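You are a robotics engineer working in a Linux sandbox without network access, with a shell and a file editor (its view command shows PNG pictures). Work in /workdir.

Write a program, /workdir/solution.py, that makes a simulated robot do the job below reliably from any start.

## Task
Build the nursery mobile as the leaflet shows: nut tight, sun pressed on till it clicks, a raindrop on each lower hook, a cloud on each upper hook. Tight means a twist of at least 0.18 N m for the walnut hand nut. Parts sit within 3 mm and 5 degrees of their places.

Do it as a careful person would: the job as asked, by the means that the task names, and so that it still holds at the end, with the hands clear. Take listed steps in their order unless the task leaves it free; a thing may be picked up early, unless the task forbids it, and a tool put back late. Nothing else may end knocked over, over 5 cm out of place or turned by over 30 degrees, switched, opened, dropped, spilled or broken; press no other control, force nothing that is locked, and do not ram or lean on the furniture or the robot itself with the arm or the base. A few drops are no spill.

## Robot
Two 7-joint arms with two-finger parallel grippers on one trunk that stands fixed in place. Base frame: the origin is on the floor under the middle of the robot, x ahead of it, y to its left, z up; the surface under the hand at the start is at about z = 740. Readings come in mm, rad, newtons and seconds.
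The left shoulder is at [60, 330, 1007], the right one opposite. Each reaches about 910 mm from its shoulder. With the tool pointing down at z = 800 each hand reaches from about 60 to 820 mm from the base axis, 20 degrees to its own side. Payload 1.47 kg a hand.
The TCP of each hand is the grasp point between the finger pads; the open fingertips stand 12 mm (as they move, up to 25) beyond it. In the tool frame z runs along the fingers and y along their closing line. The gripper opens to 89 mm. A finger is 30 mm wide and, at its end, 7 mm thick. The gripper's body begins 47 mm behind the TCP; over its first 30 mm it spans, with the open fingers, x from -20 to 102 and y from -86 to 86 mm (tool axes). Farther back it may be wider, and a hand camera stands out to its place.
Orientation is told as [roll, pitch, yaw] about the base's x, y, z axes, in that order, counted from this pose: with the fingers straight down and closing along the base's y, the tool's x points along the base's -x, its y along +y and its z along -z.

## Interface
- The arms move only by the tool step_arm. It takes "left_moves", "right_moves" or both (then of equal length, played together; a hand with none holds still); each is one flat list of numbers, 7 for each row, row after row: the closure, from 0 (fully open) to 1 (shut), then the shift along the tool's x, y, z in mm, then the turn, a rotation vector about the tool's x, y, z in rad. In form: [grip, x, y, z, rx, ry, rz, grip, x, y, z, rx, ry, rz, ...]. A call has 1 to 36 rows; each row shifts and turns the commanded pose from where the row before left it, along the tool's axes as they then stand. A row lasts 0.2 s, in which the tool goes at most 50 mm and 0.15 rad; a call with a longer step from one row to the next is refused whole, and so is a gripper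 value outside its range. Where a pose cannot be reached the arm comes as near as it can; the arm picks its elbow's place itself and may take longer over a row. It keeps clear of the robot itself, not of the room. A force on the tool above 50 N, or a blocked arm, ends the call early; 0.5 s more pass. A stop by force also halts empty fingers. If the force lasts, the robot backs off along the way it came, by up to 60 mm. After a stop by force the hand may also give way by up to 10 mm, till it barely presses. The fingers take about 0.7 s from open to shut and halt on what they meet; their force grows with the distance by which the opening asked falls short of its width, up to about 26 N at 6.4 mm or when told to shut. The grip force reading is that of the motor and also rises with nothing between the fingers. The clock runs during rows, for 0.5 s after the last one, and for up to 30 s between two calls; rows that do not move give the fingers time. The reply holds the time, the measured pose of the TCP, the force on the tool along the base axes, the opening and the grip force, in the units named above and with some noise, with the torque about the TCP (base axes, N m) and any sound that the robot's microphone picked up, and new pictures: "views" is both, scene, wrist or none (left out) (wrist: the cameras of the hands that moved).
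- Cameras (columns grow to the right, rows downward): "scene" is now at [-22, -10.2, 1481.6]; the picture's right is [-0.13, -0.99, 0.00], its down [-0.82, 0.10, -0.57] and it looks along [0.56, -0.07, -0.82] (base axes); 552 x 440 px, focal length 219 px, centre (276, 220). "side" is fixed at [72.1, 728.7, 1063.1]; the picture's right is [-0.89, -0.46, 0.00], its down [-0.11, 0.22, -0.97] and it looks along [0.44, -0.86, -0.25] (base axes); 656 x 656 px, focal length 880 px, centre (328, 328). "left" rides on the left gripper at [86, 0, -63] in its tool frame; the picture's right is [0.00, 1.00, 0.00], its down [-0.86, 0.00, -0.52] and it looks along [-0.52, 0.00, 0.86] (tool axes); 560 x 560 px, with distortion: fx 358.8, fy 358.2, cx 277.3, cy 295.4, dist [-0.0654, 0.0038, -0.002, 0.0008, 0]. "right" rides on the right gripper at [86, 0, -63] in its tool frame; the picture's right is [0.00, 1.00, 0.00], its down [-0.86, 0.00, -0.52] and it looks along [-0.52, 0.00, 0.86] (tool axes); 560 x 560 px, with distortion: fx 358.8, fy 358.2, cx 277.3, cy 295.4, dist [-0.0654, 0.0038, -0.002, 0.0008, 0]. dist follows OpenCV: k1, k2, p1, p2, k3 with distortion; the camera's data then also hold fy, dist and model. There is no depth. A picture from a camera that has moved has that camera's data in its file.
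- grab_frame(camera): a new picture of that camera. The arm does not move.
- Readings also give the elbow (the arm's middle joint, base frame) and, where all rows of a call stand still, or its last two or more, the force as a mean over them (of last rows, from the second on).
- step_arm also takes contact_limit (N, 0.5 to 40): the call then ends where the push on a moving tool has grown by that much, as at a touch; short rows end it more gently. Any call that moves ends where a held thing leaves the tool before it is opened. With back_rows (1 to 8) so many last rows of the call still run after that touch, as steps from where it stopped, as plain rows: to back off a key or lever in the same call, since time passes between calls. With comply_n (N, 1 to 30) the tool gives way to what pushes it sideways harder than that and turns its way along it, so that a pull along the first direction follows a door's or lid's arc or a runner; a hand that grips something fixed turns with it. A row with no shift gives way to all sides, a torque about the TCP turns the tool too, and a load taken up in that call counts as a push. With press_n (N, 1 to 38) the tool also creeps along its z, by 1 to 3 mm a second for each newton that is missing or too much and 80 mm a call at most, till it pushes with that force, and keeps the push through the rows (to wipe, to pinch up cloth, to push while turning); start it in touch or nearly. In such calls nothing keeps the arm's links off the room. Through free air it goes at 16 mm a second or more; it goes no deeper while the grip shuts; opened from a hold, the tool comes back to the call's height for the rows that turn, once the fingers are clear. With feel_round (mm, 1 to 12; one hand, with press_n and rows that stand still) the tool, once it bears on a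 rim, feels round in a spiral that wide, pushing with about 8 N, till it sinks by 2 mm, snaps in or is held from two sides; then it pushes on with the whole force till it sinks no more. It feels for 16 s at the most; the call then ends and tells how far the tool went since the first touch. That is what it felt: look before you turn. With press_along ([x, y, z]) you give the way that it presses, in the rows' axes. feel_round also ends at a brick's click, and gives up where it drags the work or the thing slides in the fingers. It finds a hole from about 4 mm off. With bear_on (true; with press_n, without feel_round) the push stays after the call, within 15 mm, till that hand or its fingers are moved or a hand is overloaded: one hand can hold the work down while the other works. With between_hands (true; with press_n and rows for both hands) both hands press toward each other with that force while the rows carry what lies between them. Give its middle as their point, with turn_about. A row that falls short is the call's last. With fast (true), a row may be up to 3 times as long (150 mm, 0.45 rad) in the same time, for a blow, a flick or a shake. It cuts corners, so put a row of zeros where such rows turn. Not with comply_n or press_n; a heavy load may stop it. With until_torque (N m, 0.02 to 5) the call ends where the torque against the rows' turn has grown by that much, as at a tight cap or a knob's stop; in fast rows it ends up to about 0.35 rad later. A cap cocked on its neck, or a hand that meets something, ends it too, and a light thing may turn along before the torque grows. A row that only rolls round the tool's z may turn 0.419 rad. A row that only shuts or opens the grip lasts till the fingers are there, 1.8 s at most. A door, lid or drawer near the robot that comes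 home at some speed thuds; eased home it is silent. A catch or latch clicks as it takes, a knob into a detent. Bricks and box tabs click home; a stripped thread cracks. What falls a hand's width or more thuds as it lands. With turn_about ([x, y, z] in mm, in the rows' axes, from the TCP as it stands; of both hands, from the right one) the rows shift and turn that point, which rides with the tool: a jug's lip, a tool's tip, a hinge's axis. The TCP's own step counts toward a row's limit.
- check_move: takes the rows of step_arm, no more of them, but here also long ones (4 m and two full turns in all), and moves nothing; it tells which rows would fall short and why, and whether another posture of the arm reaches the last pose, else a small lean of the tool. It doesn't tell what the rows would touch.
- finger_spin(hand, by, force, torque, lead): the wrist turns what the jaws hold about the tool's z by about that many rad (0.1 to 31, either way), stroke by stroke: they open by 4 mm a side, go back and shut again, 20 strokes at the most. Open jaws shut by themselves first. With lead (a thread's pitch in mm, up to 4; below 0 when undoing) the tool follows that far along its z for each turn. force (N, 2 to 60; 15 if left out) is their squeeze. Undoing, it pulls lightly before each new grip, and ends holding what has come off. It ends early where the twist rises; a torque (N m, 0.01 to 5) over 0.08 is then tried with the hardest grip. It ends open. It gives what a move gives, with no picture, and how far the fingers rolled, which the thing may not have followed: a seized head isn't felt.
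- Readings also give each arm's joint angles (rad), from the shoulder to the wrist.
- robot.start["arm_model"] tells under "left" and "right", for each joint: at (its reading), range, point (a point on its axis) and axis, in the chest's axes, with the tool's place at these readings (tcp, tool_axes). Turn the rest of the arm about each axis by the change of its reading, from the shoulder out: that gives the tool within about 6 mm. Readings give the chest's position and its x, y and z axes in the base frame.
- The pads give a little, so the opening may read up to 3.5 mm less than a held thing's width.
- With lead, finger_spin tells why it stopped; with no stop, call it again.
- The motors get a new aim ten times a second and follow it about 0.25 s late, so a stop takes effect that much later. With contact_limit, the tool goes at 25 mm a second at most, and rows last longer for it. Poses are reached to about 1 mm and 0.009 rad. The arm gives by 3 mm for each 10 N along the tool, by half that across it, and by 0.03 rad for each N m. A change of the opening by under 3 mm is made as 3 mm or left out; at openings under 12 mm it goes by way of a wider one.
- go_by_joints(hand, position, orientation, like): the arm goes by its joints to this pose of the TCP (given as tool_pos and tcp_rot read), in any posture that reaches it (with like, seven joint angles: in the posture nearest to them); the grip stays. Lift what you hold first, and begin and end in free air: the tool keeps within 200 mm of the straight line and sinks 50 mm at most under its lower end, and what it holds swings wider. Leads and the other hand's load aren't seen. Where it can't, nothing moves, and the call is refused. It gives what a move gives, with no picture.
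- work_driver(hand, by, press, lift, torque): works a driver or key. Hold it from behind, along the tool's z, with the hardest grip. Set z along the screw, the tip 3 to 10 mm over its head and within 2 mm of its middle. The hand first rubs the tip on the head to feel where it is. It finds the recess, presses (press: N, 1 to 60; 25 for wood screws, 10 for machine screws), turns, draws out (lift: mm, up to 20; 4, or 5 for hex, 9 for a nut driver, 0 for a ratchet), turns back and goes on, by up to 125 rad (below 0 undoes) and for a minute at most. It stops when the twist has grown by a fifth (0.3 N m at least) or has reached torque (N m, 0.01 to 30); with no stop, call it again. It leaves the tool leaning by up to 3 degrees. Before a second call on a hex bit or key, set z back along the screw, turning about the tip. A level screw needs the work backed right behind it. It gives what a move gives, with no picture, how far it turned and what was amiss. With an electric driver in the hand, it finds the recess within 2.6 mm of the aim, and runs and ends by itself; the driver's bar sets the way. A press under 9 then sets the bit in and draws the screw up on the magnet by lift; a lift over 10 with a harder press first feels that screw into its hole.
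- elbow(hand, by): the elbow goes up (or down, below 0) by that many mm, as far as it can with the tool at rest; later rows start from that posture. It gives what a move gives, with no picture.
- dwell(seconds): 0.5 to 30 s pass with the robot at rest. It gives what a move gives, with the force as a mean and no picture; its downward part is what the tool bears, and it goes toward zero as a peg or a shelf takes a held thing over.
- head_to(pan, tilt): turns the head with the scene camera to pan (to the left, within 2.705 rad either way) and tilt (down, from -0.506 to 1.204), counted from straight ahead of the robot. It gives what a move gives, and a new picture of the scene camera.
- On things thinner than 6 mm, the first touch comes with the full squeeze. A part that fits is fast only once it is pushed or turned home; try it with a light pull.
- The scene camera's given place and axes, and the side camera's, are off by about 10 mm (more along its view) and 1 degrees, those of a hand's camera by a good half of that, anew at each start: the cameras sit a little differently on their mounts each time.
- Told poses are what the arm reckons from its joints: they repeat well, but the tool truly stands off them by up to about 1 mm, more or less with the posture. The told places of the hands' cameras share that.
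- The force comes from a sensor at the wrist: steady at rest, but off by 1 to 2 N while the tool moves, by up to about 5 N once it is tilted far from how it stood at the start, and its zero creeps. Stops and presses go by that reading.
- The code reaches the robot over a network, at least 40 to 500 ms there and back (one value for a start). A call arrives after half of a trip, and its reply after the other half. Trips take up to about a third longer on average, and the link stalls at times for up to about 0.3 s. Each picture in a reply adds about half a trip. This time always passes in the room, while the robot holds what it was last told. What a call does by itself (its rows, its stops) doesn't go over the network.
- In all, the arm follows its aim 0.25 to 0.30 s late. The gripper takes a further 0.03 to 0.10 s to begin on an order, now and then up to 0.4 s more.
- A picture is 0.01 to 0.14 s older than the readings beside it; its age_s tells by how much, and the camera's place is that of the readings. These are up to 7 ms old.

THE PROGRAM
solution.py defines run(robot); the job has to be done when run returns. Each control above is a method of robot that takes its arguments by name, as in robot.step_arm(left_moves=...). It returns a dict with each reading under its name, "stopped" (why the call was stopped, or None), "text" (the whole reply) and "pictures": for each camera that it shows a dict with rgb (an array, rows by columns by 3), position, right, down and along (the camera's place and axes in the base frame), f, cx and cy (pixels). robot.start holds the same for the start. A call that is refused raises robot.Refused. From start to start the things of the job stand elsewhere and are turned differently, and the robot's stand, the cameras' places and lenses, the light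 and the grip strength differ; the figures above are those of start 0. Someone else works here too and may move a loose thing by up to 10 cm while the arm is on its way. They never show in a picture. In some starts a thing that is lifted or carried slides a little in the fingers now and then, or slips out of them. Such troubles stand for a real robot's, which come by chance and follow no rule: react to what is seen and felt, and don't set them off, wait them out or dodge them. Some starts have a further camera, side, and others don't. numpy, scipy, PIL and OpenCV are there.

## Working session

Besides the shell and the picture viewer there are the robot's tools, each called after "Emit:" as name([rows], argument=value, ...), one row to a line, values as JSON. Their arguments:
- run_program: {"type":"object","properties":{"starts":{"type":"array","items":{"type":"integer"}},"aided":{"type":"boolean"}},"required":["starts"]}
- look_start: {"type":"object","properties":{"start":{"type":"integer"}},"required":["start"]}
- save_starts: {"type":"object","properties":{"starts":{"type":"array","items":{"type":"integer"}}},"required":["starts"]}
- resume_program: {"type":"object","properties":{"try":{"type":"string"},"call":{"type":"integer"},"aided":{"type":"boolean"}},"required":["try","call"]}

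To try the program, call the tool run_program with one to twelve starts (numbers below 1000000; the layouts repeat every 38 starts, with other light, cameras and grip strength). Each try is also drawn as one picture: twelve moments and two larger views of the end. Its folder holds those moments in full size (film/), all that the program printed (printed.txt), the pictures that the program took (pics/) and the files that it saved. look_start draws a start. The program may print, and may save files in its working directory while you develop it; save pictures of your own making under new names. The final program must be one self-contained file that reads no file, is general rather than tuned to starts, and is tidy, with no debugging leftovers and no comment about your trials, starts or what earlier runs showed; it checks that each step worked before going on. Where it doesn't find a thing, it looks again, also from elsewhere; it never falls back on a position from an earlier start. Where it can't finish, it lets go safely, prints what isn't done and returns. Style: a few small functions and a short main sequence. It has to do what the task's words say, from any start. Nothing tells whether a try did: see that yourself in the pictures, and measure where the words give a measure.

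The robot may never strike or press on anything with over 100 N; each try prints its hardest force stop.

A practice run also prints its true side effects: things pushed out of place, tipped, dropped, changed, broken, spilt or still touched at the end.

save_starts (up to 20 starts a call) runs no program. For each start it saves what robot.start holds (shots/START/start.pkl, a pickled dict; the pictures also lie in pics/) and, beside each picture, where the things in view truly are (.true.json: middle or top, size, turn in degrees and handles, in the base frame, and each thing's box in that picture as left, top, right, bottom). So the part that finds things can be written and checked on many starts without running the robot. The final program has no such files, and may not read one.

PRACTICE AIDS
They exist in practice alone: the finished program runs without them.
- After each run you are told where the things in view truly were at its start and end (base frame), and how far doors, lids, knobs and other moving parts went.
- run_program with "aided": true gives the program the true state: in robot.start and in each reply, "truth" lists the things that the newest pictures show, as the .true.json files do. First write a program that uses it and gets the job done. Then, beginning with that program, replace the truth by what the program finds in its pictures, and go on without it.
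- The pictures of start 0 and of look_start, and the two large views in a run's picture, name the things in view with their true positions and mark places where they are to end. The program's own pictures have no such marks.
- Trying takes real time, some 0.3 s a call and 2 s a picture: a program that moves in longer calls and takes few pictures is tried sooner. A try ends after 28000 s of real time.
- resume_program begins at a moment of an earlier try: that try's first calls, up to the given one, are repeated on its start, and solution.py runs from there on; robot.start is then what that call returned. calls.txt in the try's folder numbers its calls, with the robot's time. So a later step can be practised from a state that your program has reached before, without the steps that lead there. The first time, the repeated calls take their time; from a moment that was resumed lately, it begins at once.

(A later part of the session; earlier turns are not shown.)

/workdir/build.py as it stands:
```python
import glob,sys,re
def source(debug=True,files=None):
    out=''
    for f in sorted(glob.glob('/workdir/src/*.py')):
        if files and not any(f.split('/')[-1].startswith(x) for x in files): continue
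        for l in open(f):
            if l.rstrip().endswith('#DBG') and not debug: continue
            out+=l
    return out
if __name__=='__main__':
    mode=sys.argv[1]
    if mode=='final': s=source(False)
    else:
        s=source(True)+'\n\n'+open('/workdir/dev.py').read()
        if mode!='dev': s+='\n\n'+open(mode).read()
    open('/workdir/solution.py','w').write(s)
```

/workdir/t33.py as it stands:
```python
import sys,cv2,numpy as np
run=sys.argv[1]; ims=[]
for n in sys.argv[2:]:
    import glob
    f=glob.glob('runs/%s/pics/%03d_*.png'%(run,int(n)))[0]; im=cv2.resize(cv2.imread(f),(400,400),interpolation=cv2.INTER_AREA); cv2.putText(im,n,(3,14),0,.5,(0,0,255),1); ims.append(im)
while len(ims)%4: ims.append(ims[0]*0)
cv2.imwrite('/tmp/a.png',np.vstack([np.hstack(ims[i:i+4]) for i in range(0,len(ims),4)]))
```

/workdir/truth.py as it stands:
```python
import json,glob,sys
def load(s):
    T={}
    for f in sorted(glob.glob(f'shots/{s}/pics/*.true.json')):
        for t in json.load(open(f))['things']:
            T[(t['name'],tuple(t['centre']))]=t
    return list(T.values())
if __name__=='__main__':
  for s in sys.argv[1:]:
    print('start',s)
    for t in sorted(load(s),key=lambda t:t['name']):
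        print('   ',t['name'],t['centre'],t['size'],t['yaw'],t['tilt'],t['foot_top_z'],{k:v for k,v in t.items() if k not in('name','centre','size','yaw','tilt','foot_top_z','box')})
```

Emit:
run_program(starts=[115,127,156,163,167,169,170,173,175,177,179,180])

```text
start 115: the program ran to its end; ended at 1213 s after 502 calls; force stops 0; side effects: none; picture: runs/049_start115/film.png
truly, at the start (base frame, mm): mobile post middle [528.0, 149.0, 852.0], turned -91.0 degrees; teal felt ring middle [516.0, 289.0, 752.0], turned -91.0 degrees; large hook cross middle [335.0, 234.0, 756.0], turned -91.0 degrees; white spacer sleeve middle [484.0, 214.0, 769.0], turned -1.0 degrees; small hook cross middle [480.0, -160.0, 756.0], turned -91.0 degrees; red spacer ring middle [298.0, 86.0, 752.0], turned -116.0 degrees; blue felt raindrop middle [371.0, -294.0, 772.0], turned -53.0 degrees; white felt cloud middle [449.0, -280.0, 771.0], turned -108.0 degrees; blue felt raindrop middle [289.0, -283.0, 772.0], turned 56.0 degrees; white felt cloud middle [368.0, -142.0, 774.0], turned -63.0 degrees; blue felt raindrop middle [261.0, -166.0, 779.0], turned -174.0 degrees; white felt cloud middle [294.0, -25.0, 774.0], turned -121.0 degrees; blue felt raindrop middle [222.0, -289.0, 772.0], turned -75.0 degrees; white felt cloud middle [369.0, -75.0, 774.0], turned 176.0 degrees; walnut hand nut middle [231.0, -67.0, 754.0], turned 43.0 degrees; yellow felt sun middle [537.0, -71.0, 762.0], turned -91.0 degrees
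truly, at the end (base frame, mm): mobile post middle [411.0, 41.0, 854.0], turned -92.0 degrees; teal felt ring middle [411.0, 41.0, 776.0], turned 43.0 degrees; large hook cross middle [411.0, 41.0, 858.0], turned -92.0 degrees; white spacer sleeve middle [411.0, 41.0, 885.0], turned -25.0 degrees; small hook cross middle [411.0, 41.0, 915.0], turned -92.0 degrees; red spacer ring middle [411.0, 41.0, 926.0], turned 134.0 degrees; blue felt raindrop middle [331.0, 44.0, 825.0], turned -92.0 degrees; white felt cloud middle [368.0, 2.0, 887.0], turned 133.0 degrees; blue felt raindrop middle [491.0, 38.0, 825.0], turned -92.0 degrees; white felt cloud middle [454.0, 81.0, 887.0], turned -47.0 degrees; blue felt raindrop middle [414.0, 121.0, 825.0], turned 178.0 degrees; white felt cloud middle [371.0, 84.0, 887.0], turned -137.0 degrees; blue felt raindrop middle [408.0, -38.0, 825.0], turned -2.0 degrees; white felt cloud middle [450.0, -1.0, 887.0], turned -137.0 degrees; walnut hand nut middle [411.0, 41.0, 938.0], turned -2.0 degrees; yellow felt sun middle [411.0, 41.0, 964.0], turned 141.0 degrees

start 127: the program ran to its end; ended at 1160 s after 532 calls; force stops 0; side effects: none; picture: runs/049_start127/film.png
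truly, at the start (base frame, mm): mobile post middle [578.0, 199.0, 852.0], turned -91.0 degrees; teal felt ring middle [566.0, 340.0, 752.0], turned -91.0 degrees; large hook cross middle [385.0, 284.0, 756.0], turned -91.0 degrees; white spacer sleeve middle [548.0, 271.0, 769.0], turned -17.0 degrees; small hook cross middle [530.0, -110.0, 756.0], turned -91.0 degrees; red spacer ring middle [344.0, 54.0, 752.0], turned 159.0 degrees; blue felt raindrop middle [382.0, 0.0, 779.0], turned -4.0 degrees; white felt cloud middle [424.0, -183.0, 774.0], turned -86.0 degrees; blue felt raindrop middle [437.0, -87.0, 779.0], turned 56.0 degrees; white felt cloud middle [324.0, -248.0, 748.0], turned -25.0 degrees; blue felt raindrop middle [370.0, -145.0, 779.0], turned 23.0 degrees; white felt cloud middle [465.0, -238.0, 767.0], turned -7.0 degrees; blue felt raindrop middle [284.0, -109.0, 779.0], turned 65.0 degrees; white felt cloud middle [560.0, -203.0, 774.0], turned 164.0 degrees; walnut hand nut middle [447.0, -18.0, 754.0], turned -32.0 degrees; yellow felt sun middle [587.0, -21.0, 762.0], turned -91.0 degrees
truly, at the end (base frame, mm): mobile post middle [461.0, 91.0, 854.0], turned -93.0 degrees; teal felt ring middle [460.0, 92.0, 776.0], turned 12.0 degrees; large hook cross middle [460.0, 92.0, 858.0], turned -93.0 degrees; white spacer sleeve middle [460.0, 92.0, 885.0], turned -48.0 degrees; small hook cross middle [460.0, 92.0, 915.0], turned -3.0 degrees; red spacer ring middle [460.0, 92.0, 926.0], turned 43.0 degrees; blue felt raindrop middle [464.0, 172.0, 825.0], turned -3.0 degrees; white felt cloud middle [499.0, 48.0, 887.0], turned -138.0 degrees; blue felt raindrop middle [456.0, 12.0, 825.0], turned 177.0 degrees; white felt cloud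 middle [422.0, 135.0, 887.0], turned 42.0 degrees; blue felt raindrop middle [540.0, 88.0, 825.0], turned -93.0 degrees; white felt cloud middle [417.0, 53.0, 887.0], turned 131.0 degrees; blue felt raindrop middle [381.0, 96.0, 825.0], turned 87.0 degrees; white felt cloud middle [503.0, 131.0, 887.0], turned 134.0 degrees; walnut hand nut middle [461.0, 91.0, 938.0], turned -167.0 degrees; yellow felt sun middle [461.0, 91.0, 964.0], turned 141.0 degrees

start 156: the program ran to its end; ended at 1321 s after 526 calls; force stops 0; side effects: none; picture: runs/049_start156/film.png
truly, at the start (base frame, mm): mobile post middle [578.0, 99.0, 852.0], turned -91.0 degrees; teal felt ring middle [566.0, 240.0, 752.0], turned -91.0 degrees; large hook cross middle [385.0, 184.0, 756.0], turned -91.0 degrees; white spacer sleeve middle [642.0, 231.0, 769.0], turned -113.0 degrees; small hook cross middle [530.0, -210.0, 756.0], turned -91.0 degrees; red spacer ring middle [288.0, -44.0, 752.0], turned -100.0 degrees; blue felt raindrop middle [444.0, -135.0, 779.0], turned 21.0 degrees; white felt cloud middle [344.0, -75.0, 774.0], turned -122.0 degrees; blue felt raindrop middle [360.0, -344.0, 772.0], turned -171.0 degrees; white felt cloud middle [376.0, -211.0, 774.0], turned 93.0 degrees; blue felt raindrop middle [277.0, -164.0, 779.0], turned -56.0 degrees; white felt cloud middle [304.0, -344.0, 767.0], turned -147.0 degrees; blue felt raindrop middle [394.0, -118.0, 779.0], turned 101.0 degrees; white felt cloud middle [285.0, -250.0, 774.0], turned -132.0 degrees; walnut hand nut middle [463.0, -315.0, 752.0], turned 38.0 degrees; yellow felt sun middle [587.0, -121.0, 762.0], turned -91.0 degrees
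truly, at the end (base frame, mm): mobile post middle [461.0, -9.0, 854.0], turned -92.0 degrees; teal felt ring middle [460.0, -9.0, 776.0], turned 88.0 degrees; large hook cross middle [461.0, -9.0, 858.0], turned -91.0 degrees; white spacer sleeve middle [460.0, -9.0, 885.0], turned -69.0 degrees; small hook cross middle [461.0, -9.0, 915.0], turned 178.0 degrees; red spacer ring middle [460.0, -9.0, 926.0], turned -124.0 degrees; blue felt raindrop middle [540.0, -11.0, 825.0], turned -91.0 degrees; white felt cloud middle [421.0, 34.0, 887.0], turned -137.0 degrees; blue felt raindrop middle [381.0, -7.0, 825.0], turned 88.0 degrees; white felt cloud middle [503.0, 31.0, 887.0], turned 133.0 degrees; blue felt raindrop middle [459.0, -89.0, 825.0], turned -2.0 degrees; white felt cloud middle [418.0, -48.0, 887.0], turned 133.0 degrees; blue felt raindrop middle [463.0, 71.0, 825.0], turned 178.0 degrees; white felt cloud middle [501.0, -51.0, 887.0], turned 43.0 degrees; walnut hand nut middle [461.0, -9.0, 938.0], turned 134.0 degrees; yellow felt sun middle [461.0, -9.0, 964.0], turned 141.0 degrees
hang: the raindrop is not in the hand

start 163: the program ran to its end; ended at 1096 s after 531 calls; force stops 0; side effects: none; picture: runs/049_start163/film.png
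truly, at the start (base frame, mm): mobile post middle [578.0, 199.0, 852.0], turned -91.0 degrees; teal felt ring middle [566.0, 340.0, 752.0], turned -91.0 degrees; large hook cross middle [385.0, 284.0, 756.0], turned -91.0 degrees; white spacer sleeve middle [624.0, 325.0, 769.0], turned 134.0 degrees; small hook cross middle [530.0, -110.0, 756.0], turned -91.0 degrees; red spacer ring middle [364.0, 152.0, 752.0], turned 178.0 degrees; blue felt raindrop middle [294.0, -132.0, 779.0], turned -76.0 degrees; white felt cloud middle [352.0, -33.0, 774.0], turned 64.0 degrees; blue felt raindrop middle [281.0, -73.0, 779.0], turned -145.0 degrees; white felt cloud middle [414.0, -238.0, 767.0], turned -40.0 degrees; blue felt raindrop middle [364.0, 26.0, 779.0], turned -139.0 degrees; white felt cloud middle [385.0, -141.0, 774.0], turned -121.0 degrees; blue felt raindrop middle [321.0, -222.0, 772.0], turned -85.0 degrees; white felt cloud middle [507.0, -227.0, 771.0], turned -56.0 degrees; walnut hand nut middle [287.0, 67.0, 754.0], turned -119.0 degrees; yellow felt sun middle [587.0, -21.0, 762.0], turned -91.0 degrees
truly, at the end (base frame, mm): mobile post middle [461.0, 91.0, 854.0], turned -90.0 degrees; teal felt ring middle [461.0, 91.0, 776.0], turned -98.0 degrees; large hook cross middle [461.0, 91.0, 858.0], turned -91.0 degrees; white spacer sleeve middle [460.0, 91.0, 885.0], turned -1.0 degrees; small hook cross middle [461.0, 91.0, 915.0], turned -90.0 degrees; red spacer ring middle [460.0, 92.0, 926.0], turned -45.0 degrees; blue felt raindrop middle [541.0, 90.0, 825.0], turned -91.0 degrees; white felt cloud middle [420.0, 132.0, 887.0], turned 45.0 degrees; blue felt raindrop middle [462.0, 171.0, 825.0], turned 179.0 degrees; white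 felt cloud middle [419.0, 50.0, 887.0], turned 135.0 degrees; blue felt raindrop middle [460.0, 12.0, 825.0], turned 179.0 degrees; white felt cloud middle [502.0, 49.0, 887.0], turned -135.0 degrees; blue felt raindrop middle [381.0, 92.0, 825.0], turned -91.0 degrees; white felt cloud middle [502.0, 132.0, 887.0], turned -46.0 degrees; walnut hand nut middle [461.0, 91.0, 938.0], turned -51.0 degrees; yellow felt sun middle [461.0, 91.0, 964.0], turned 144.0 degrees
hang: the raindrop is not in the hand

start 167: the program ran to its end; ended at 1183 s after 542 calls; force stops 0; side effects: none; picture: runs/049_start167/film.png
truly, at the start (base frame, mm): mobile post middle [528.0, 99.0, 852.0], turned -91.0 degrees; teal felt ring middle [516.0, 240.0, 752.0], turned -91.0 degrees; large hook cross middle [335.0, 184.0, 756.0], turned -91.0 degrees; white spacer sleeve middle [587.0, 238.0, 769.0], turned -173.0 degrees; small hook cross middle [480.0, -210.0, 756.0], turned -91.0 degrees; red spacer ring middle [278.0, 15.0, 752.0], turned 14.0 degrees; blue felt raindrop middle [370.0, -245.0, 779.0], turned -65.0 degrees; white felt cloud middle [451.0, -296.0, 774.0], turned 19.0 degrees; blue felt raindrop middle [309.0, -59.0, 779.0], turned 71.0 degrees; white felt cloud middle [253.0, -171.0, 774.0], turned -166.0 degrees; blue felt raindrop middle [329.0, -104.0, 779.0], turned 170.0 degrees; white felt cloud middle [309.0, -244.0, 774.0], turned -51.0 degrees; blue felt raindrop middle [232.0, 21.0, 779.0], turned -174.0 degrees; white felt cloud middle [305.0, -325.0, 767.0], turned -131.0 degrees; walnut hand nut middle [250.0, -43.0, 754.0], turned 125.0 degrees; yellow felt sun middle [514.0, -65.0, 762.0], turned -9.0 degrees
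truly, at the end (base frame, mm): mobile post middle [411.0, -9.0, 854.0], turned -93.0 degrees; teal felt ring middle [410.0, -9.0, 776.0], turned -70.0 degrees; large hook cross middle [411.0, -9.0, 858.0], turned -92.0 degrees; white spacer sleeve middle [411.0, -9.0, 885.0], turned 19.0 degrees; small hook cross middle [411.0, -9.0, 915.0], turned 177.0 degrees; red spacer ring middle [411.0, -9.0, 926.0], turned -2.0 degrees; blue felt raindrop middle [331.0, -5.0, 825.0], turned -92.0 degrees; white felt cloud middle [367.0, -48.0, 887.0], turned 132.0 degrees; blue felt raindrop middle [414.0, 71.0, 825.0], turned 178.0 degrees; white felt cloud middle [450.0, -52.0, 887.0], turned 42.0 degrees; blue felt raindrop middle [490.0, -12.0, 825.0], turned -93.0 degrees; white felt cloud middle [454.0, 30.0, 887.0], turned -48.0 degrees; blue felt raindrop middle [407.0, -88.0, 825.0], turned -3.0 degrees; white felt cloud middle [372.0, 35.0, 887.0], turned 42.0 degrees; walnut hand nut middle [411.0, -9.0, 938.0], turned 80.0 degrees; yellow felt sun middle [411.0, -9.0, 964.0], turned 73.0 degrees
make_room: the sun is not where it was

start 169: the program ran to its end; ended at 1423 s after 646 calls; force stops 0; side effects: none; picture: runs/049_start169/film.png
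truly, at the start (base frame, mm): mobile post middle [578.0, 199.0, 852.0], turned -91.0 degrees; teal felt ring middle [566.0, 340.0, 752.0], turned -91.0 degrees; large hook cross middle [385.0, 284.0, 756.0], turned -91.0 degrees; white spacer sleeve middle [354.0, 49.0, 769.0], turned -143.0 degrees; small hook cross middle [530.0, -110.0, 756.0], turned -91.0 degrees; red spacer ring middle [304.0, -86.0, 752.0], turned -153.0 degrees; blue felt raindrop middle [313.0, -4.0, 779.0], turned 42.0 degrees; white felt cloud middle [356.0, -66.0, 774.0], turned -91.0 degrees; blue felt raindrop middle [318.0, 100.0, 779.0], turned 34.0 degrees; white felt cloud middle [484.0, -230.0, 768.0], turned -146.0 degrees; blue felt raindrop middle [298.0, -149.0, 779.0], turned 94.0 degrees; white felt cloud middle [418.0, -67.0, 774.0], turned -91.0 degrees; blue felt raindrop middle [406.0, -237.0, 772.0], turned -145.0 degrees; white felt cloud middle [346.0, -147.0, 774.0], turned 126.0 degrees; walnut hand nut middle [328.0, -228.0, 747.0], turned -71.0 degrees; yellow felt sun middle [562.0, 114.0, 762.0], turned 91.0 degrees
truly, at the end (base frame, mm): mobile post middle [461.0, 91.0, 854.0], turned -91.0 degrees; teal felt ring middle [461.0, 92.0, 776.0], turned 87.0 degrees; large hook cross middle [461.0, 91.0, 858.0], turned -91.0 degrees; white spacer sleeve middle [461.0, 90.0, 885.0], turned 169.0 degrees; small hook cross middle [461.0, 91.0, 915.0], turned -92.0 degrees; red spacer ring middle [461.0, 91.0, 926.0], turned -156.0 degrees; blue felt raindrop middle [459.0, 11.0, 825.0], turned 179.0 degrees; white felt cloud middle [501.0, 49.0, 887.0], turned -136.0 degrees; blue felt raindrop middle [462.0, 171.0, 825.0], turned 179.0 degrees; white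 felt cloud middle [419.0, 51.0, 887.0], turned -46.0 degrees; blue felt raindrop middle [540.0, 89.0, 825.0], turned 89.0 degrees; white felt cloud middle [421.0, 133.0, 887.0], turned -137.0 degrees; blue felt raindrop middle [381.0, 93.0, 825.0], turned 89.0 degrees; white felt cloud middle [503.0, 131.0, 887.0], turned 133.0 degrees; walnut hand nut middle [461.0, 91.0, 938.0], turned 180.0 degrees; yellow felt sun middle [461.0, 91.0, 964.0], turned 0.0 degrees
make_room: the raindrop is not where it was
hang: the cloud is not in the hand
hang: the cloud is not in the hand

start 170: the program ran to its end; ended at 1317 s after 545 calls; force stops 0; side effects: none; picture: runs/049_start170/film.png
truly, at the start (base frame, mm): mobile post middle [528.0, 149.0, 852.0], turned -91.0 degrees; teal felt ring middle [516.0, 290.0, 752.0], turned -91.0 degrees; large hook cross middle [335.0, 234.0, 756.0], turned -91.0 degrees; white spacer sleeve middle [514.0, 215.0, 769.0], turned -91.0 degrees; small hook cross middle [480.0, -160.0, 756.0], turned -91.0 degrees; red spacer ring middle [307.0, -87.0, 752.0], turned 0.0 degrees; blue felt raindrop middle [234.0, -154.0, 779.0], turned -124.0 degrees; white felt cloud middle [437.0, -63.0, 774.0], turned 108.0 degrees; blue felt raindrop middle [304.0, -39.0, 779.0], turned -111.0 degrees; white felt cloud middle [296.0, 20.0, 774.0], turned 168.0 degrees; blue felt raindrop middle [363.0, -74.0, 779.0], turned -121.0 degrees; white felt cloud middle [365.0, -151.0, 774.0], turned -8.0 degrees; blue felt raindrop middle [261.0, -254.0, 779.0], turned -134.0 degrees; white felt cloud middle [352.0, -271.0, 771.0], turned -58.0 degrees; walnut hand nut middle [240.0, 22.0, 754.0], turned -4.0 degrees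; yellow felt sun middle [523.0, 84.0, 762.0], turned 136.0 degrees
truly, at the end (base frame, mm): mobile post middle [411.0, 41.0, 854.0], turned -92.0 degrees; teal felt ring middle [411.0, 41.0, 776.0], turned 111.0 degrees; large hook cross middle [411.0, 41.0, 858.0], turned -92.0 degrees; white spacer sleeve middle [410.0, 41.0, 885.0], turned -94.0 degrees; small hook cross middle [411.0, 41.0, 915.0], turned -92.0 degrees; red spacer ring middle [410.0, 41.0, 926.0], turned -48.0 degrees; blue felt raindrop middle [413.0, 121.0, 825.0], turned 178.0 degrees; white felt cloud middle [450.0, -2.0, 887.0], turned -137.0 degrees; blue felt raindrop middle [490.0, 38.0, 825.0], turned -92.0 degrees; white felt cloud middle [371.0, 84.0, 887.0], turned -138.0 degrees; blue felt raindrop middle [408.0, -39.0, 825.0], turned 178.0 degrees; white felt cloud middle [453.0, 80.0, 887.0], turned -48.0 degrees; blue felt raindrop middle [331.0, 44.0, 825.0], turned 88.0 degrees; white felt cloud middle [368.0, 2.0, 887.0], turned 132.0 degrees; walnut hand nut middle [411.0, 41.0, 938.0], turned -141.0 degrees; yellow felt sun middle [411.0, 41.0, 964.0], turned -145.0 degrees
stack: the left hand was held up

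start 173: the program ran to its end; ended at 1134 s after 515 calls; force stops 0; side effects: none; picture: runs/049_start173/film.png
truly, at the start (base frame, mm): mobile post middle [528.0, 149.0, 852.0], turned -91.0 degrees; teal felt ring middle [498.0, 249.0, 752.0], turned 95.0 degrees; large hook cross middle [335.0, 234.0, 756.0], turned -91.0 degrees; white spacer sleeve middle [589.0, 272.0, 769.0], turned 83.0 degrees; small hook cross middle [480.0, -160.0, 756.0], turned -91.0 degrees; red spacer ring middle [308.0, 66.0, 752.0], turned 79.0 degrees; blue felt raindrop middle [236.0, 83.0, 779.0], turned -45.0 degrees; white felt cloud middle [259.0, -162.0, 774.0], turned 79.0 degrees; blue felt raindrop middle [408.0, -60.0, 779.0], turned 171.0 degrees; white felt cloud middle [283.0, -249.0, 774.0], turned 71.0 degrees; blue felt raindrop middle [293.0, -29.0, 779.0], turned -122.0 degrees; white felt cloud middle [332.0, -176.0, 774.0], turned -159.0 degrees; blue felt raindrop middle [395.0, -178.0, 779.0], turned -156.0 degrees; white felt cloud middle [445.0, -258.0, 774.0], turned -123.0 degrees; walnut hand nut middle [233.0, -6.0, 754.0], turned 130.0 degrees; yellow felt sun middle [537.0, -71.0, 762.0], turned -91.0 degrees
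truly, at the end (base frame, mm): mobile post middle [410.0, 41.0, 854.0], turned -91.0 degrees; teal felt ring middle [411.0, 42.0, 776.0], turned -52.0 degrees; large hook cross middle [410.0, 42.0, 858.0], turned -91.0 degrees; white spacer sleeve middle [410.0, 41.0, 885.0], turned 43.0 degrees; small hook cross middle [410.0, 41.0, 915.0], turned 178.0 degrees; red spacer ring middle [410.0, 41.0, 926.0], turned 69.0 degrees; blue felt raindrop middle [408.0, -38.0, 825.0], turned 177.0 degrees; white felt cloud middle [370.0, 84.0, 887.0], turned -136.0 degrees; blue felt raindrop middle [412.0, 122.0, 825.0], turned 178.0 degrees; white felt cloud middle [452.0, 81.0, 887.0], turned 133.0 degrees; blue felt raindrop middle [490.0, 40.0, 825.0], turned 90.0 degrees; white felt cloud middle [451.0, -1.0, 887.0], turned -136.0 degrees; blue felt raindrop middle [330.0, 44.0, 825.0], turned 89.0 degrees; white felt cloud middle [368.0, 1.0, 887.0], turned -46.0 degrees; walnut hand nut middle [410.0, 41.0, 938.0], turned 131.0 degrees; yellow felt sun middle [410.0, 41.0, 964.0], turned 141.0 degrees

start 175: the program ran to its end; ended at 1281 s after 578 calls; force stops 0; side effects: none; picture: runs/049_start175/film.png
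truly, at the start (base frame, mm): mobile post middle [578.0, 199.0, 852.0], turned -91.0 degrees; teal felt ring middle [566.0, 340.0, 752.0], turned -91.0 degrees; large hook cross middle [385.0, 284.0, 756.0], turned -91.0 degrees; white spacer sleeve middle [547.0, 270.0, 769.0], turned 158.0 degrees; small hook cross middle [530.0, -110.0, 756.0], turned -91.0 degrees; red spacer ring middle [323.0, 132.0, 752.0], turned -77.0 degrees; blue felt raindrop middle [288.0, -144.0, 779.0], turned -60.0 degrees; white felt cloud middle [349.0, -91.0, 774.0], turned 13.0 degrees; blue felt raindrop middle [400.0, -27.0, 779.0], turned -106.0 degrees; white felt cloud middle [353.0, -174.0, 774.0], turned -173.0 degrees; blue felt raindrop middle [379.0, -228.0, 772.0], turned -67.0 degrees; white felt cloud middle [459.0, -227.0, 770.0], turned -56.0 degrees; blue felt raindrop middle [325.0, -239.0, 772.0], turned 154.0 degrees; white felt cloud middle [416.0, -155.0, 774.0], turned -91.0 degrees; walnut hand nut middle [309.0, -16.0, 754.0], turned -71.0 degrees; yellow felt sun middle [562.0, -17.0, 762.0], turned 91.0 degrees
truly, at the end (base frame, mm): mobile post middle [460.0, 91.0, 854.0], turned -92.0 degrees; teal felt ring middle [460.0, 91.0, 776.0], turned 43.0 degrees; large hook cross middle [460.0, 91.0, 858.0], turned -92.0 degrees; white spacer sleeve middle [460.0, 91.0, 885.0], turned 133.0 degrees; small hook cross middle [460.0, 91.0, 915.0], turned -93.0 degrees; red spacer ring middle [459.0, 91.0, 926.0], turned -127.0 degrees; blue felt raindrop middle [456.0, 12.0, 825.0], turned -2.0 degrees; white felt cloud middle [499.0, 48.0, 887.0], turned 42.0 degrees; blue felt raindrop middle [463.0, 171.0, 825.0], turned 178.0 degrees; white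 felt cloud middle [417.0, 52.0, 887.0], turned -47.0 degrees; blue felt raindrop middle [539.0, 88.0, 825.0], turned -92.0 degrees; white felt cloud middle [503.0, 130.0, 887.0], turned -48.0 degrees; blue felt raindrop middle [380.0, 94.0, 825.0], turned 88.0 degrees; white felt cloud middle [421.0, 134.0, 887.0], turned 43.0 degrees; walnut hand nut middle [460.0, 91.0, 938.0], turned -72.0 degrees; yellow felt sun middle [460.0, 91.0, 964.0], turned 105.0 degrees
hang: the raindrop is not in the hand

start 177: the program ran to its end; ended at 407 s after 221 calls; force stops 0; side effects: none; picture: runs/049_start177/film.png
truly, at the start (base frame, mm): mobile post middle [578.0, 199.0, 852.0], turned -91.0 degrees; teal felt ring middle [566.0, 340.0, 752.0], turned -91.0 degrees; large hook cross middle [385.0, 284.0, 756.0], turned -91.0 degrees; white spacer sleeve middle [564.0, 265.0, 769.0], turned -91.0 degrees; small hook cross middle [530.0, -110.0, 756.0], turned -91.0 degrees; red spacer ring middle [281.0, -120.0, 752.0], turned 108.0 degrees; blue felt raindrop middle [408.0, -139.0, 779.0], turned 160.0 degrees; white felt cloud middle [347.0, -235.0, 767.0], turned -120.0 degrees; blue felt raindrop middle [358.0, 66.0, 779.0], turned -134.0 degrees; white felt cloud middle [413.0, -223.0, 767.0], turned 24.0 degrees; blue felt raindrop middle [398.0, -2.0, 779.0], turned 83.0 degrees; white felt cloud middle [432.0, -66.0, 774.0], turned 174.0 degrees; blue felt raindrop middle [298.0, -199.0, 779.0], turned 82.0 degrees; white felt cloud middle [497.0, -208.0, 774.0], turned -30.0 degrees; walnut hand nut middle [309.0, -48.0, 754.0], turned -64.0 degrees; yellow felt sun middle [581.0, 148.0, 762.0], turned 86.0 degrees
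truly, at the end (base frame, mm): mobile post middle [578.0, 199.0, 852.0], turned -91.0 degrees; teal felt ring middle [566.0, 340.0, 752.0], turned -91.0 degrees; large hook cross middle [385.0, 284.0, 756.0], turned -91.0 degrees; white spacer sleeve middle [564.0, 265.0, 769.0], turned -91.0 degrees; small hook cross middle [530.0, -110.0, 756.0], turned -91.0 degrees; red spacer ring middle [281.0, -120.0, 752.0], turned 108.0 degrees; blue felt raindrop middle [408.0, -139.0, 779.0], turned 160.0 degrees; white felt cloud middle [347.0, -235.0, 767.0], turned -120.0 degrees; blue felt raindrop middle [358.0, 66.0, 779.0], turned -134.0 degrees; white felt cloud middle [413.0, -223.0, 767.0], turned 24.0 degrees; blue felt raindrop middle [398.0, -2.0, 779.0], turned 83.0 degrees; white felt cloud middle [432.0, -66.0, 774.0], turned 174.0 degrees; blue felt raindrop middle [298.0, -199.0, 779.0], turned 82.0 degrees; white felt cloud middle [497.0, -208.0, 774.0], turned -30.0 degrees; walnut hand nut middle [309.0, -48.0, 754.0], turned -64.0 degrees; yellow felt sun middle [581.0, 148.0, 762.0], turned 86.0 degrees
make_room: the right hand was held up
make_room: the right hand was held up
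make_room: the right hand was held up
make_room: the left hand was held up
make_room: the right hand was held up
make_room: the right hand was held up
Not finished, because the right hand was held up. Not in place: post, teal ring, large cross, sleeve, small cross, red ring, nut, sun, raindrop, cloud, raindrop, cloud, raindrop, cloud, raindrop, cloud.

start 179: the program ran to its end; ended at 1120 s after 496 calls; force stops 0; side effects: none; picture: runs/049_start179/film.png
truly, at the start (base frame, mm): mobile post middle [628.0, 199.0, 852.0], turned -91.0 degrees; teal felt ring middle [587.0, 276.0, 752.0], turned 113.0 degrees; large hook cross middle [435.0, 284.0, 756.0], turned -91.0 degrees; white spacer sleeve middle [413.0, 18.0, 769.0], turned 119.0 degrees; small hook cross middle [580.0, -110.0, 756.0], turned -91.0 degrees; red spacer ring middle [346.0, 151.0, 752.0], turned -91.0 degrees; blue felt raindrop middle [411.0, -147.0, 779.0], turned -1.0 degrees; white felt cloud middle [394.0, 80.0, 774.0], turned -89.0 degrees; blue felt raindrop middle [531.0, -231.0, 772.0], turned 58.0 degrees; white felt cloud middle [385.0, -244.0, 767.0], turned 177.0 degrees; blue felt raindrop middle [359.0, -67.0, 779.0], turned -37.0 degrees; white felt cloud middle [483.0, -41.0, 774.0], turned 34.0 degrees; blue felt raindrop middle [481.0, -239.0, 772.0], turned -22.0 degrees; white felt cloud middle [353.0, -177.0, 774.0], turned -175.0 degrees; walnut hand nut middle [334.0, 71.0, 754.0], turned 147.0 degrees; yellow felt sun middle [624.0, 49.0, 762.0], turned -82.0 degrees
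truly, at the end (base frame, mm): mobile post middle [510.0, 91.0, 854.0], turned -92.0 degrees; teal felt ring middle [510.0, 91.0, 776.0], turned 48.0 degrees; large hook cross middle [510.0, 92.0, 858.0], turned -92.0 degrees; white spacer sleeve middle [510.0, 91.0, 885.0], turned 163.0 degrees; small hook cross middle [510.0, 91.0, 915.0], turned 178.0 degrees; red spacer ring middle [510.0, 92.0, 926.0], turned -47.0 degrees; blue felt raindrop middle [507.0, 12.0, 825.0], turned -2.0 degrees; white felt cloud middle [471.0, 134.0, 887.0], turned 43.0 degrees; blue felt raindrop middle [430.0, 95.0, 825.0], turned 88.0 degrees; white felt cloud middle [550.0, 48.0, 887.0], turned -137.0 degrees; blue felt raindrop middle [513.0, 171.0, 825.0], turned 178.0 degrees; white felt cloud middle [467.0, 51.0, 887.0], turned 133.0 degrees; blue felt raindrop middle [590.0, 89.0, 825.0], turned -92.0 degrees; white felt cloud middle [553.0, 131.0, 887.0], turned 132.0 degrees; walnut hand nut middle [510.0, 91.0, 938.0], turned 147.0 degrees; yellow felt sun middle [510.0, 91.0, 964.0], turned 35.0 degrees

start 180: the program ran to its end; ended at 1164 s after 540 calls; force stops 0; side effects: none; picture: runs/049_start180/film.png
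truly, at the start (base frame, mm): mobile post middle [628.0, 149.0, 852.0], turned -91.0 degrees; teal felt ring middle [616.0, 290.0, 752.0], turned -91.0 degrees; large hook cross middle [435.0, 234.0, 756.0], turned -91.0 degrees; white spacer sleeve middle [693.0, 290.0, 769.0], turned -72.0 degrees; small hook cross middle [580.0, -160.0, 756.0], turned -91.0 degrees; red spacer ring middle [394.0, -68.0, 752.0], turned -33.0 degrees; blue felt raindrop middle [443.0, -57.0, 779.0], turned -157.0 degrees; white felt cloud middle [327.0, -161.0, 774.0], turned 84.0 degrees; blue felt raindrop middle [394.0, -175.0, 779.0], turned -3.0 degrees; white felt cloud middle [371.0, -219.0, 774.0], turned 15.0 degrees; blue felt raindrop middle [552.0, -279.0, 772.0], turned 143.0 degrees; white felt cloud middle [468.0, -117.0, 774.0], turned -91.0 degrees; blue felt raindrop middle [341.0, -278.0, 772.0], turned -6.0 degrees; white felt cloud middle [436.0, -256.0, 774.0], turned 58.0 degrees; walnut hand nut middle [403.0, 61.0, 754.0], turned -73.0 degrees; yellow felt sun middle [623.0, 67.0, 762.0], turned -148.0 degrees
truly, at the end (base frame, mm): mobile post middle [511.0, 41.0, 854.0], turned -93.0 degrees; teal felt ring middle [510.0, 41.0, 776.0], turned 92.0 degrees; large hook cross middle [511.0, 41.0, 858.0], turned -93.0 degrees; white spacer sleeve middle [510.0, 41.0, 885.0], turned -25.0 degrees; small hook cross middle [511.0, 41.0, 915.0], turned 177.0 degrees; red spacer ring middle [511.0, 41.0, 926.0], turned -171.0 degrees; blue felt raindrop middle [507.0, -39.0, 825.0], turned 177.0 degrees; white felt cloud middle [554.0, 80.0, 887.0], turned 132.0 degrees; blue felt raindrop middle [514.0, 120.0, 825.0], turned -3.0 degrees; white felt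 cloud middle [549.0, -2.0, 887.0], turned 42.0 degrees; blue felt raindrop middle [590.0, 37.0, 825.0], turned 87.0 degrees; white felt cloud middle [471.0, 85.0, 887.0], turned -138.0 degrees; blue felt raindrop middle [431.0, 44.0, 825.0], turned -93.0 degrees; white felt cloud middle [467.0, 2.0, 887.0], turned 131.0 degrees; walnut hand nut middle [511.0, 41.0, 938.0], turned -69.0 degrees; yellow felt sun middle [511.0, 41.0, 964.0], turned -76.0 degrees
make_room: the right hand was held up
```

```bash
cd /workdir; ls runs/049_start177/pics/*.png | sed 's/.*\///' | tr '\n' ' '; sed -n 68,110p runs/049_start177/calls.txt | tr '\n' ';'; export OMP_NUM_THREADS=1;  V=1 timeout 500 python fake.py 25 | grep -E "===|aside|pick|TROUBLE|calls" | head -20| cut -c1-200
```

```text
000_left.png 000_right.png 000_scene.png 000_side.png 015_left.png 017_left.png 020_left.png 022_left.png 030_right.png 032_right.png 035_right.png 037_right.png 044_left.png 047_left.png 051_left.png 058_right.png 062_right.png 065_right.png 068_right.png 070_right.png 073_right.png 075_right.png 080_left.png 083_left.png 085_left.png 087_left.png 091_left.png 096_right.png 098_right.png 105_right.png 108_right.png 110_right.png 112_right.png 116_left.png 118_left.png 121_left.png 123_left.png 129_right.png 131_right.png 138_right.png 140_right.png 143_right.png 145_right.png 148_left.png 150_left.png 153_left.png 155_left.png 160_right.png 162_right.png 169_right.png 171_right.png 173_right.png 175_right.png 179_left.png 181_left.png 183_left.png 185_left.png 189_left.png 191_left.png 200_right.png 202_right.png 204_right.png 206_right.png 211_left.png 213_left.png 215_left.png 217_left.png 222_right.png 224_right.png 230_right.png 233_right.png 235_right.png 237_right.png 240_left.png 242_left.png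 244_left.png 246_left.png 251_right.png 253_right.png 68 109.5 s step_arm;69 110.8 s go_by_joints;70 111.6 s step_arm;71 122.7 s go_by_joints;72 123.5 s step_arm;73 136.2 s go_by_joints;74 137.7 s step_arm;75 140.0 s go_by_joints;76 140.8 s step_arm;77 142.5 s go_by_joints;78 143.3 s step_arm;79 146.2 s step_arm;80 148.1 s step_arm;81 149.7 s step_arm;82 152.2 s step_arm;83 153.7 s go_by_joints;84 154.6 s step_arm;85 156.1 s go_by_joints;86 156.9 s step_arm;87 158.4 s go_by_joints;88 159.3 s step_arm;89 161.6 s go_by_joints;90 163.2 s step_arm;91 165.5 s go_by_joints;92 167.4 s go_by_joints;93 168.3 s step_arm;94 170.6 s go_by_joints;95 172.2 s step_arm;96 174.5 s go_by_joints;97 176.1 s step_arm;98 177.5 s go_by_joints;99 178.3 s step_arm;100 187.3 s go_by_joints;101 189.1 s go_by_joints;102 190.2 s step_arm;103 192.5 s go_by_joints;104 193.3 s step_arm;105 195.0 s go_by_joints;106 195.8 s step_arm;107 198.6 s step_arm;108 200.6 s step_arm;109 202.2 s step_arm;110 204.7 s step_arm;=== find_base
=== survey
=== make_room
aside sun [581. 148. 747.] 15.64 [281.5 156.3 747. ]
pick sun right [581. 148. 747.] worth 2.82 grip 1
aside raindrop [358. 66. 747.] 14.99 [279.3 66.3 747. ]
pick raindrop left [358. 66. 747.] worth 14.84 grip 0
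aside raindrop [398. -2. 747.] 14.81 [277.9  6.3 747. ]
pick raindrop left [398. -2. 747.] worth 14.81 grip 0
=== stack post
pick post left [578. 199. 749.] worth 15.17 grip 0
=== stack teal ring
aside teal ring [566. 340. 747.] 14.61 [365.7 -85.8 747. ]
pick teal ring left [566. 340. 747.] worth 14.69 grip body
pick teal ring left [365.7 -85.8 747. ] worth 14.61 grip 0
=== make_room
=== stack large cross
pick large cross left [385. 284. 747.] worth 15.24 grip 0
=== stack sleeve
pick sleeve left [564. 265. 747.] worth 15.28 grip 0
```

View /workdir/runs/049_start177/film.png

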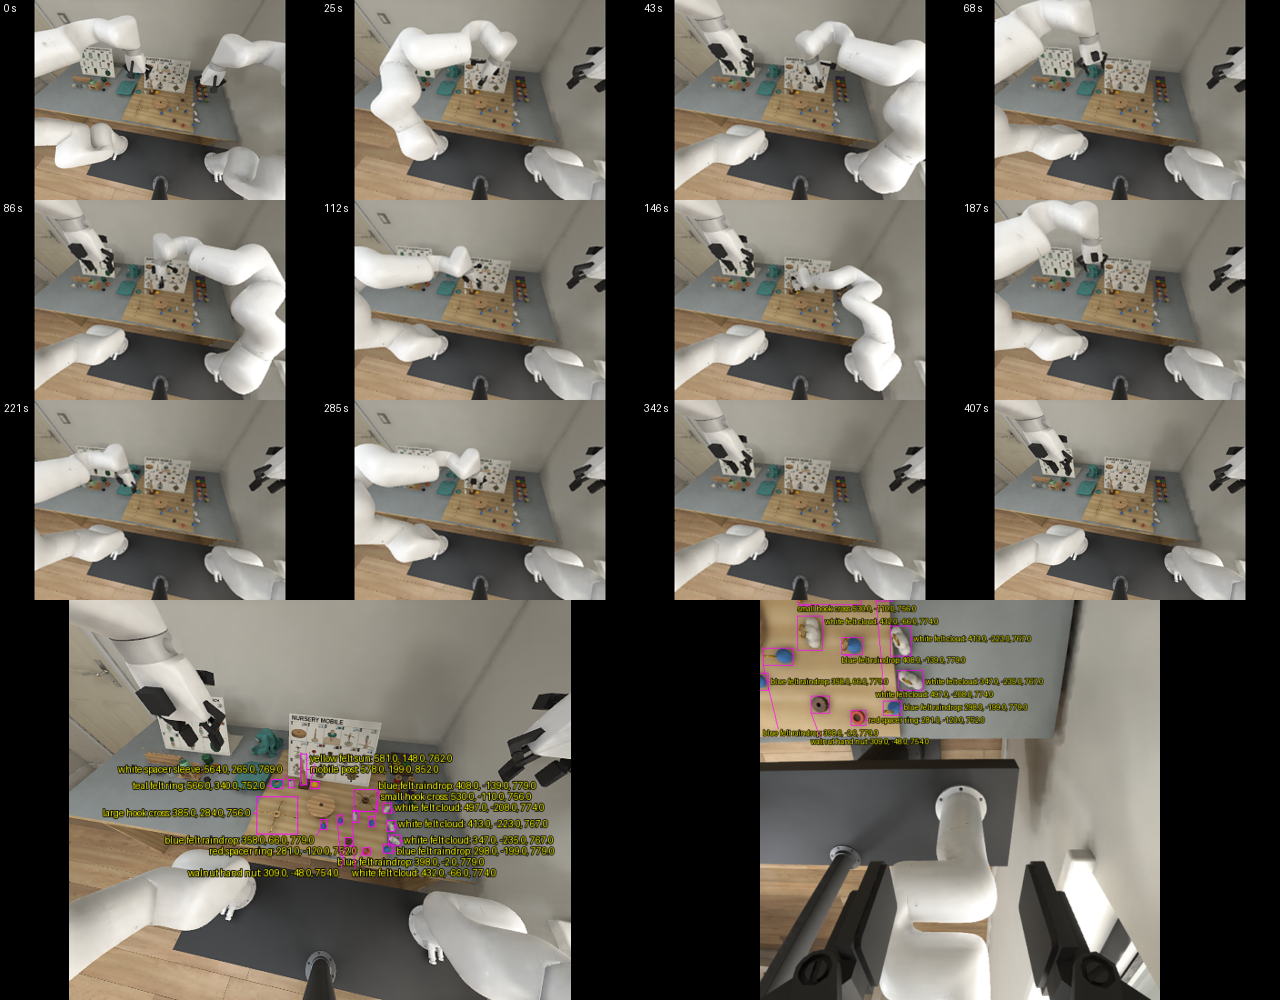

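```bash
cd /workdir; python t33.py 049_start177 91 96 98 129 131 189 191 253
```

```text
(no output)
```

View /tmp/a.png

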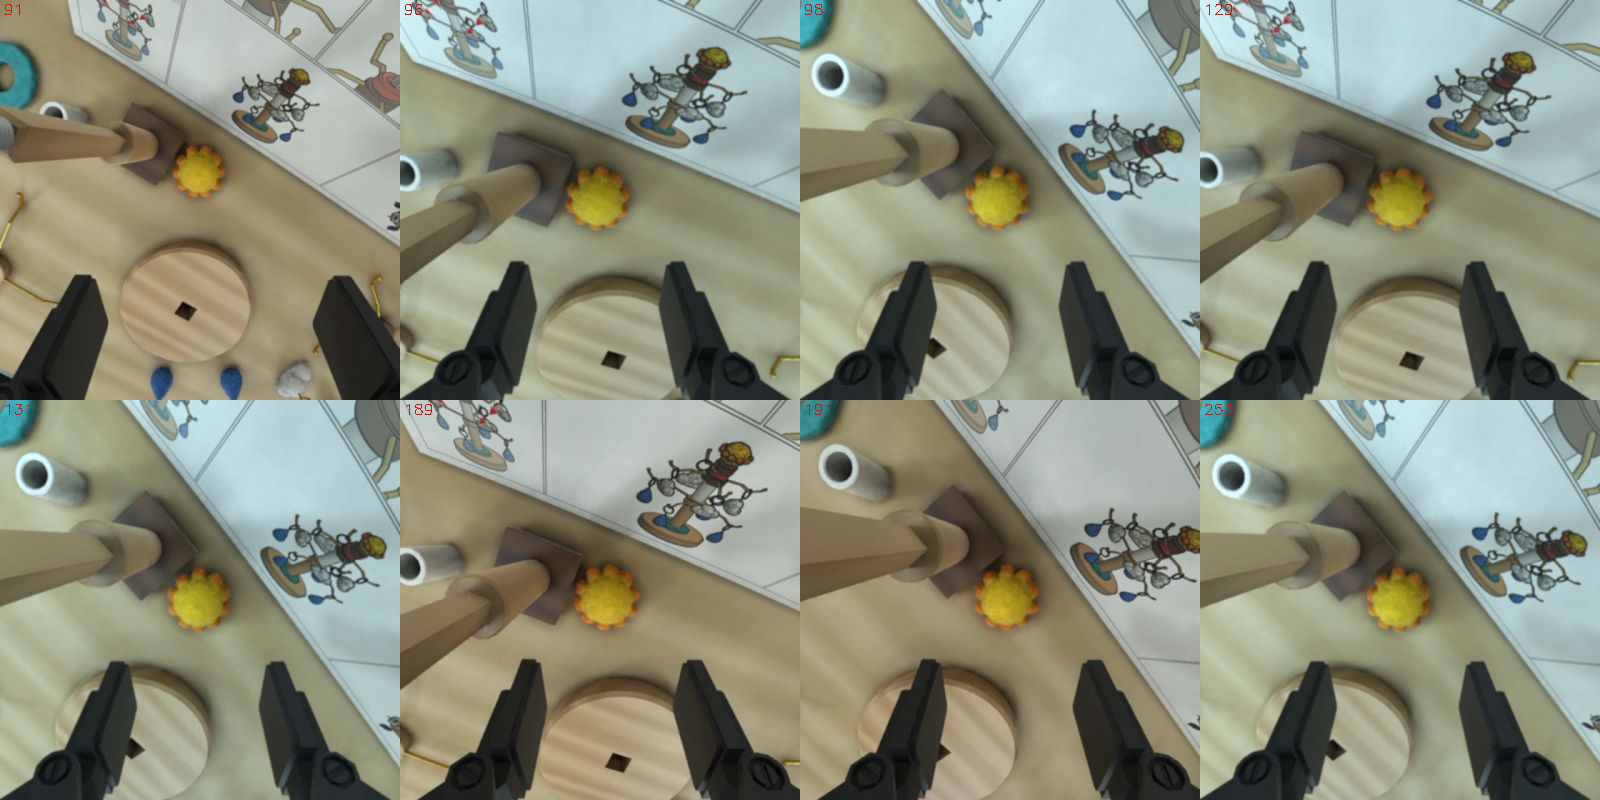

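```bash
cd /workdir; for s in 170 180; do ls runs/049_start$s/pics/*.png | sed 's/.*\///; s/.png//; s/_left/L/; s/_right/R/' | tr '\n' ' ' | cut -c1-700; echo; done; sed -n 1,75p src/30_shapes.py
```

```text
000L 000R 000_scene 000_side 016L 019L 021L 024L 032R 034R 037R 039R 046L 050L 054L 060R 064R 068R 071R 073R 076R 078R 084L 086L 089L 091L 096R 098R 103R 113R 117R 121R 131R 135R 139R 149R 153R 158R 167R 174L 176L 182L 186L 188L 195L 200L 202L 204L 212R 214R 216R 218R 222L 224L 226L 228L 231L 235L 237L 241L 245L 247L 261L 265L 268L 271L 276L 281L 283L 289L 293L 295L 301L 305L 307L 314L 319R 321R 327R 331R 333R 338R 343R 346R 351R 355R 357R 363R 367R 369R 374R 379R 381R 386R 400R 403R 420L 422L 426L 430L 432L 438L 447L 451L 456L 464L 468R 472R 477R 484R 487R 491R 497R 504R 509R 513R 516R 523R 528L 532L 536L 543L 546L 550L 554L 562L 566R 568R 572R 577R 584R 588R 593R 597R 604R 

000L 000R 000_scene 000_side 015L 017L 020L 022L 030R 032R 035R 037R 044L 047L 051L 058R 061R 065R 068R 070R 073R 075R 080L 083L 085L 088L 092L 094L 100L 110L 116R 121R 128R 130R 132R 135R 138L 140L 143L 145L 149R 151R 153R 156R 159L 161L 163L 166L 171L 173L 177L 187L 192L 194L 200L 204L 206L 213L 217L 220L 223L 227L 234L 237L 250L 255L 259L 262L 267L 271L 273L 279L 283L 285L 291L 295L 298L 305L 310R 312R 318R 322R 324R 329R 334R 337R 342R 346R 348R 354R 358L 361L 366L 371L 373L 378L 392R 395R 411L 414L 418L 422L 424L 433L 441L 445L 450L 457L 462R 466R 471R 478R 482R 486R 490R 497R 502R 506R 510R 517R 521R 526R 531R 538R 542L 546L 550L 558L 562R 566R 569R 576R 580R 584R 587R 595R 



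# ---------------------------------------------------------------- what the things look like

BRASS, YELLOW, BLUE, WHITE = (.3, 1.4, -1.7) * 2, (1.5, .2, -1.8) * 2, (-2, 1, .7) * 2, (-2.6, 0, 2.9, .5, .5, .5)
TEAL, RED, DARK, LIGHT = (-1.7, .8, .6) * 2, (1.6, -2.2, .2) * 2, (0, -1.2, -.4) * 2, (1.5, 1.5, 1.5) * 2
STEEL, BEECH = (-1.5, 0, 1.7, -.6, -.6, -.2), (2.5, -1.5, -1.8, 1.6, .6, .3)
WALNUT, HOLLOW = (0, -1.2, -.4, .6, .3, .1), (-1.6, 2.2, -.2, -.5, -.7, -.5)
PINK, GREY = (8, -10, 2) * 2, (-2.6, 0, 2.9) * 2


def probes(points, tangents, radius, colour, hull=0):
    points, tangents = np.broadcast_arrays(np.atleast_2d(points), tangents)
    return np.column_stack([points, unit(tangents), np.tile([radius, *colour, hull], (len(points), 1))])


def edge(start, end, count, colour, radius=0., hull=0):
    share = (np.arange(count)[:, None] + .5) / count
    along = np.subtract(end, start)
    return probes(start + share * along, along, radius, colour, hull)


def rod(start, end, radius, count, colour, hull=0):
    return np.vstack([edge(a, b, count, colour, radius, hull) for a, b in ((start, end), (end, start))])


def circle(radius, height, colour, count=20, hull=0):
    c, s = np.cos(angles(count)), np.sin(angles(count))
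    return probes(np.column_stack([radius * c, radius * s, 0 * c + height]), np.column_stack([-s, c, 0 * c]),
                  0, colour, hull)


def square(width, height, colour, count=3, hull=0):
    points = np.array([[1, 1, 0], [-1, 1, 0], [-1, -1, 0], [1, -1, 0]]) * width / 2 + height * UP
    return np.vstack([edge(points[i - 1], points[i], count, colour, hull=hull) for i in range(4)])


def ball(centre, radius, colour, count=24, hull=1):
    height = np.linspace(-1, 1, count + 2)[1:-1]
    around, flat = np.arange(count) * 2.39996, np.sqrt(1 - height ** 2)
    return probes(centre, np.column_stack([flat * np.cos(around), flat * np.sin(around), height]), radius, colour, hull)


def moved(where, rows):
    return np.column_stack([carried(where, rows[:, :3]), rows[:, 3:6] @ where[:3, :3].T, rows[:, 6:]])


def solid(rim, low, high):
    """The rims of an upright body between two heights, from a function that gives a rim at a height."""
    rims, middle = np.vstack([rim((high - low) / 2), rim((low - high) / 2)]), pose(z=(low + high) / 2)
    return np.vstack([moved(middle, rims), moved(middle @ pose(roll=np.pi), rims)])


def cylinder(radius, low, high, colour, count=20, hull=1):
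    return solid(lambda height: circle(radius, height, colour, count, hull), low, high)


def block(width, low, high, colour, count=3, hull=1):
    sides = [rod((x, y, low), (x, y, high), 0, count, colour, hull)
             for x in (-width / 2, width / 2) for y in (-width / 2, width / 2)]
    return np.vstack([solid(lambda height: square(width, height, colour, count, hull), low, high), *sides])


def eye(height):
    ring = circle(9.3, 0, BRASS, 14)
    ring[:, 6] = 1.15
    return np.vstack([moved(pose(z=height, roll=side * np.pi / 2), ring) for side in (-1, 1)])


def hooks(hollow, yaw):
    """Four wires, each with a dip at this distance from the middle and a ball beyond it."""
    bends = [(19, 0, 11), (hollow - 18, 0, 11), (hollow, 0, 3), (hollow + 12, 0, 11)]
    wire = np.vstack([rod(a, b, 1.7, count, BRASS) for a, b, count in zip(bends, bends[1:], (4, 2, 2))]
                     + [ball((hollow + 15, 0, 15.5), 2.7, BRASS, 6, 0)])
    return np.vstack([moved(pose(yaw=yaw + turn), wire) for turn in angles(4)])
```

```bash
cd /workdir; python t33.py 049_start170 200 202 204 222 231 235 237 241; cp /tmp/a.png /tmp/b.png; python t33.py 049_start180 110 116 121 171; python - <<'E'
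import cv2,numpy as np
cv2.imwrite('/tmp/a.png',np.vstack([cv2.imread('/tmp/b.png'),cv2.imread('/tmp/a.png')]))
E
```

```text
(no output)
```

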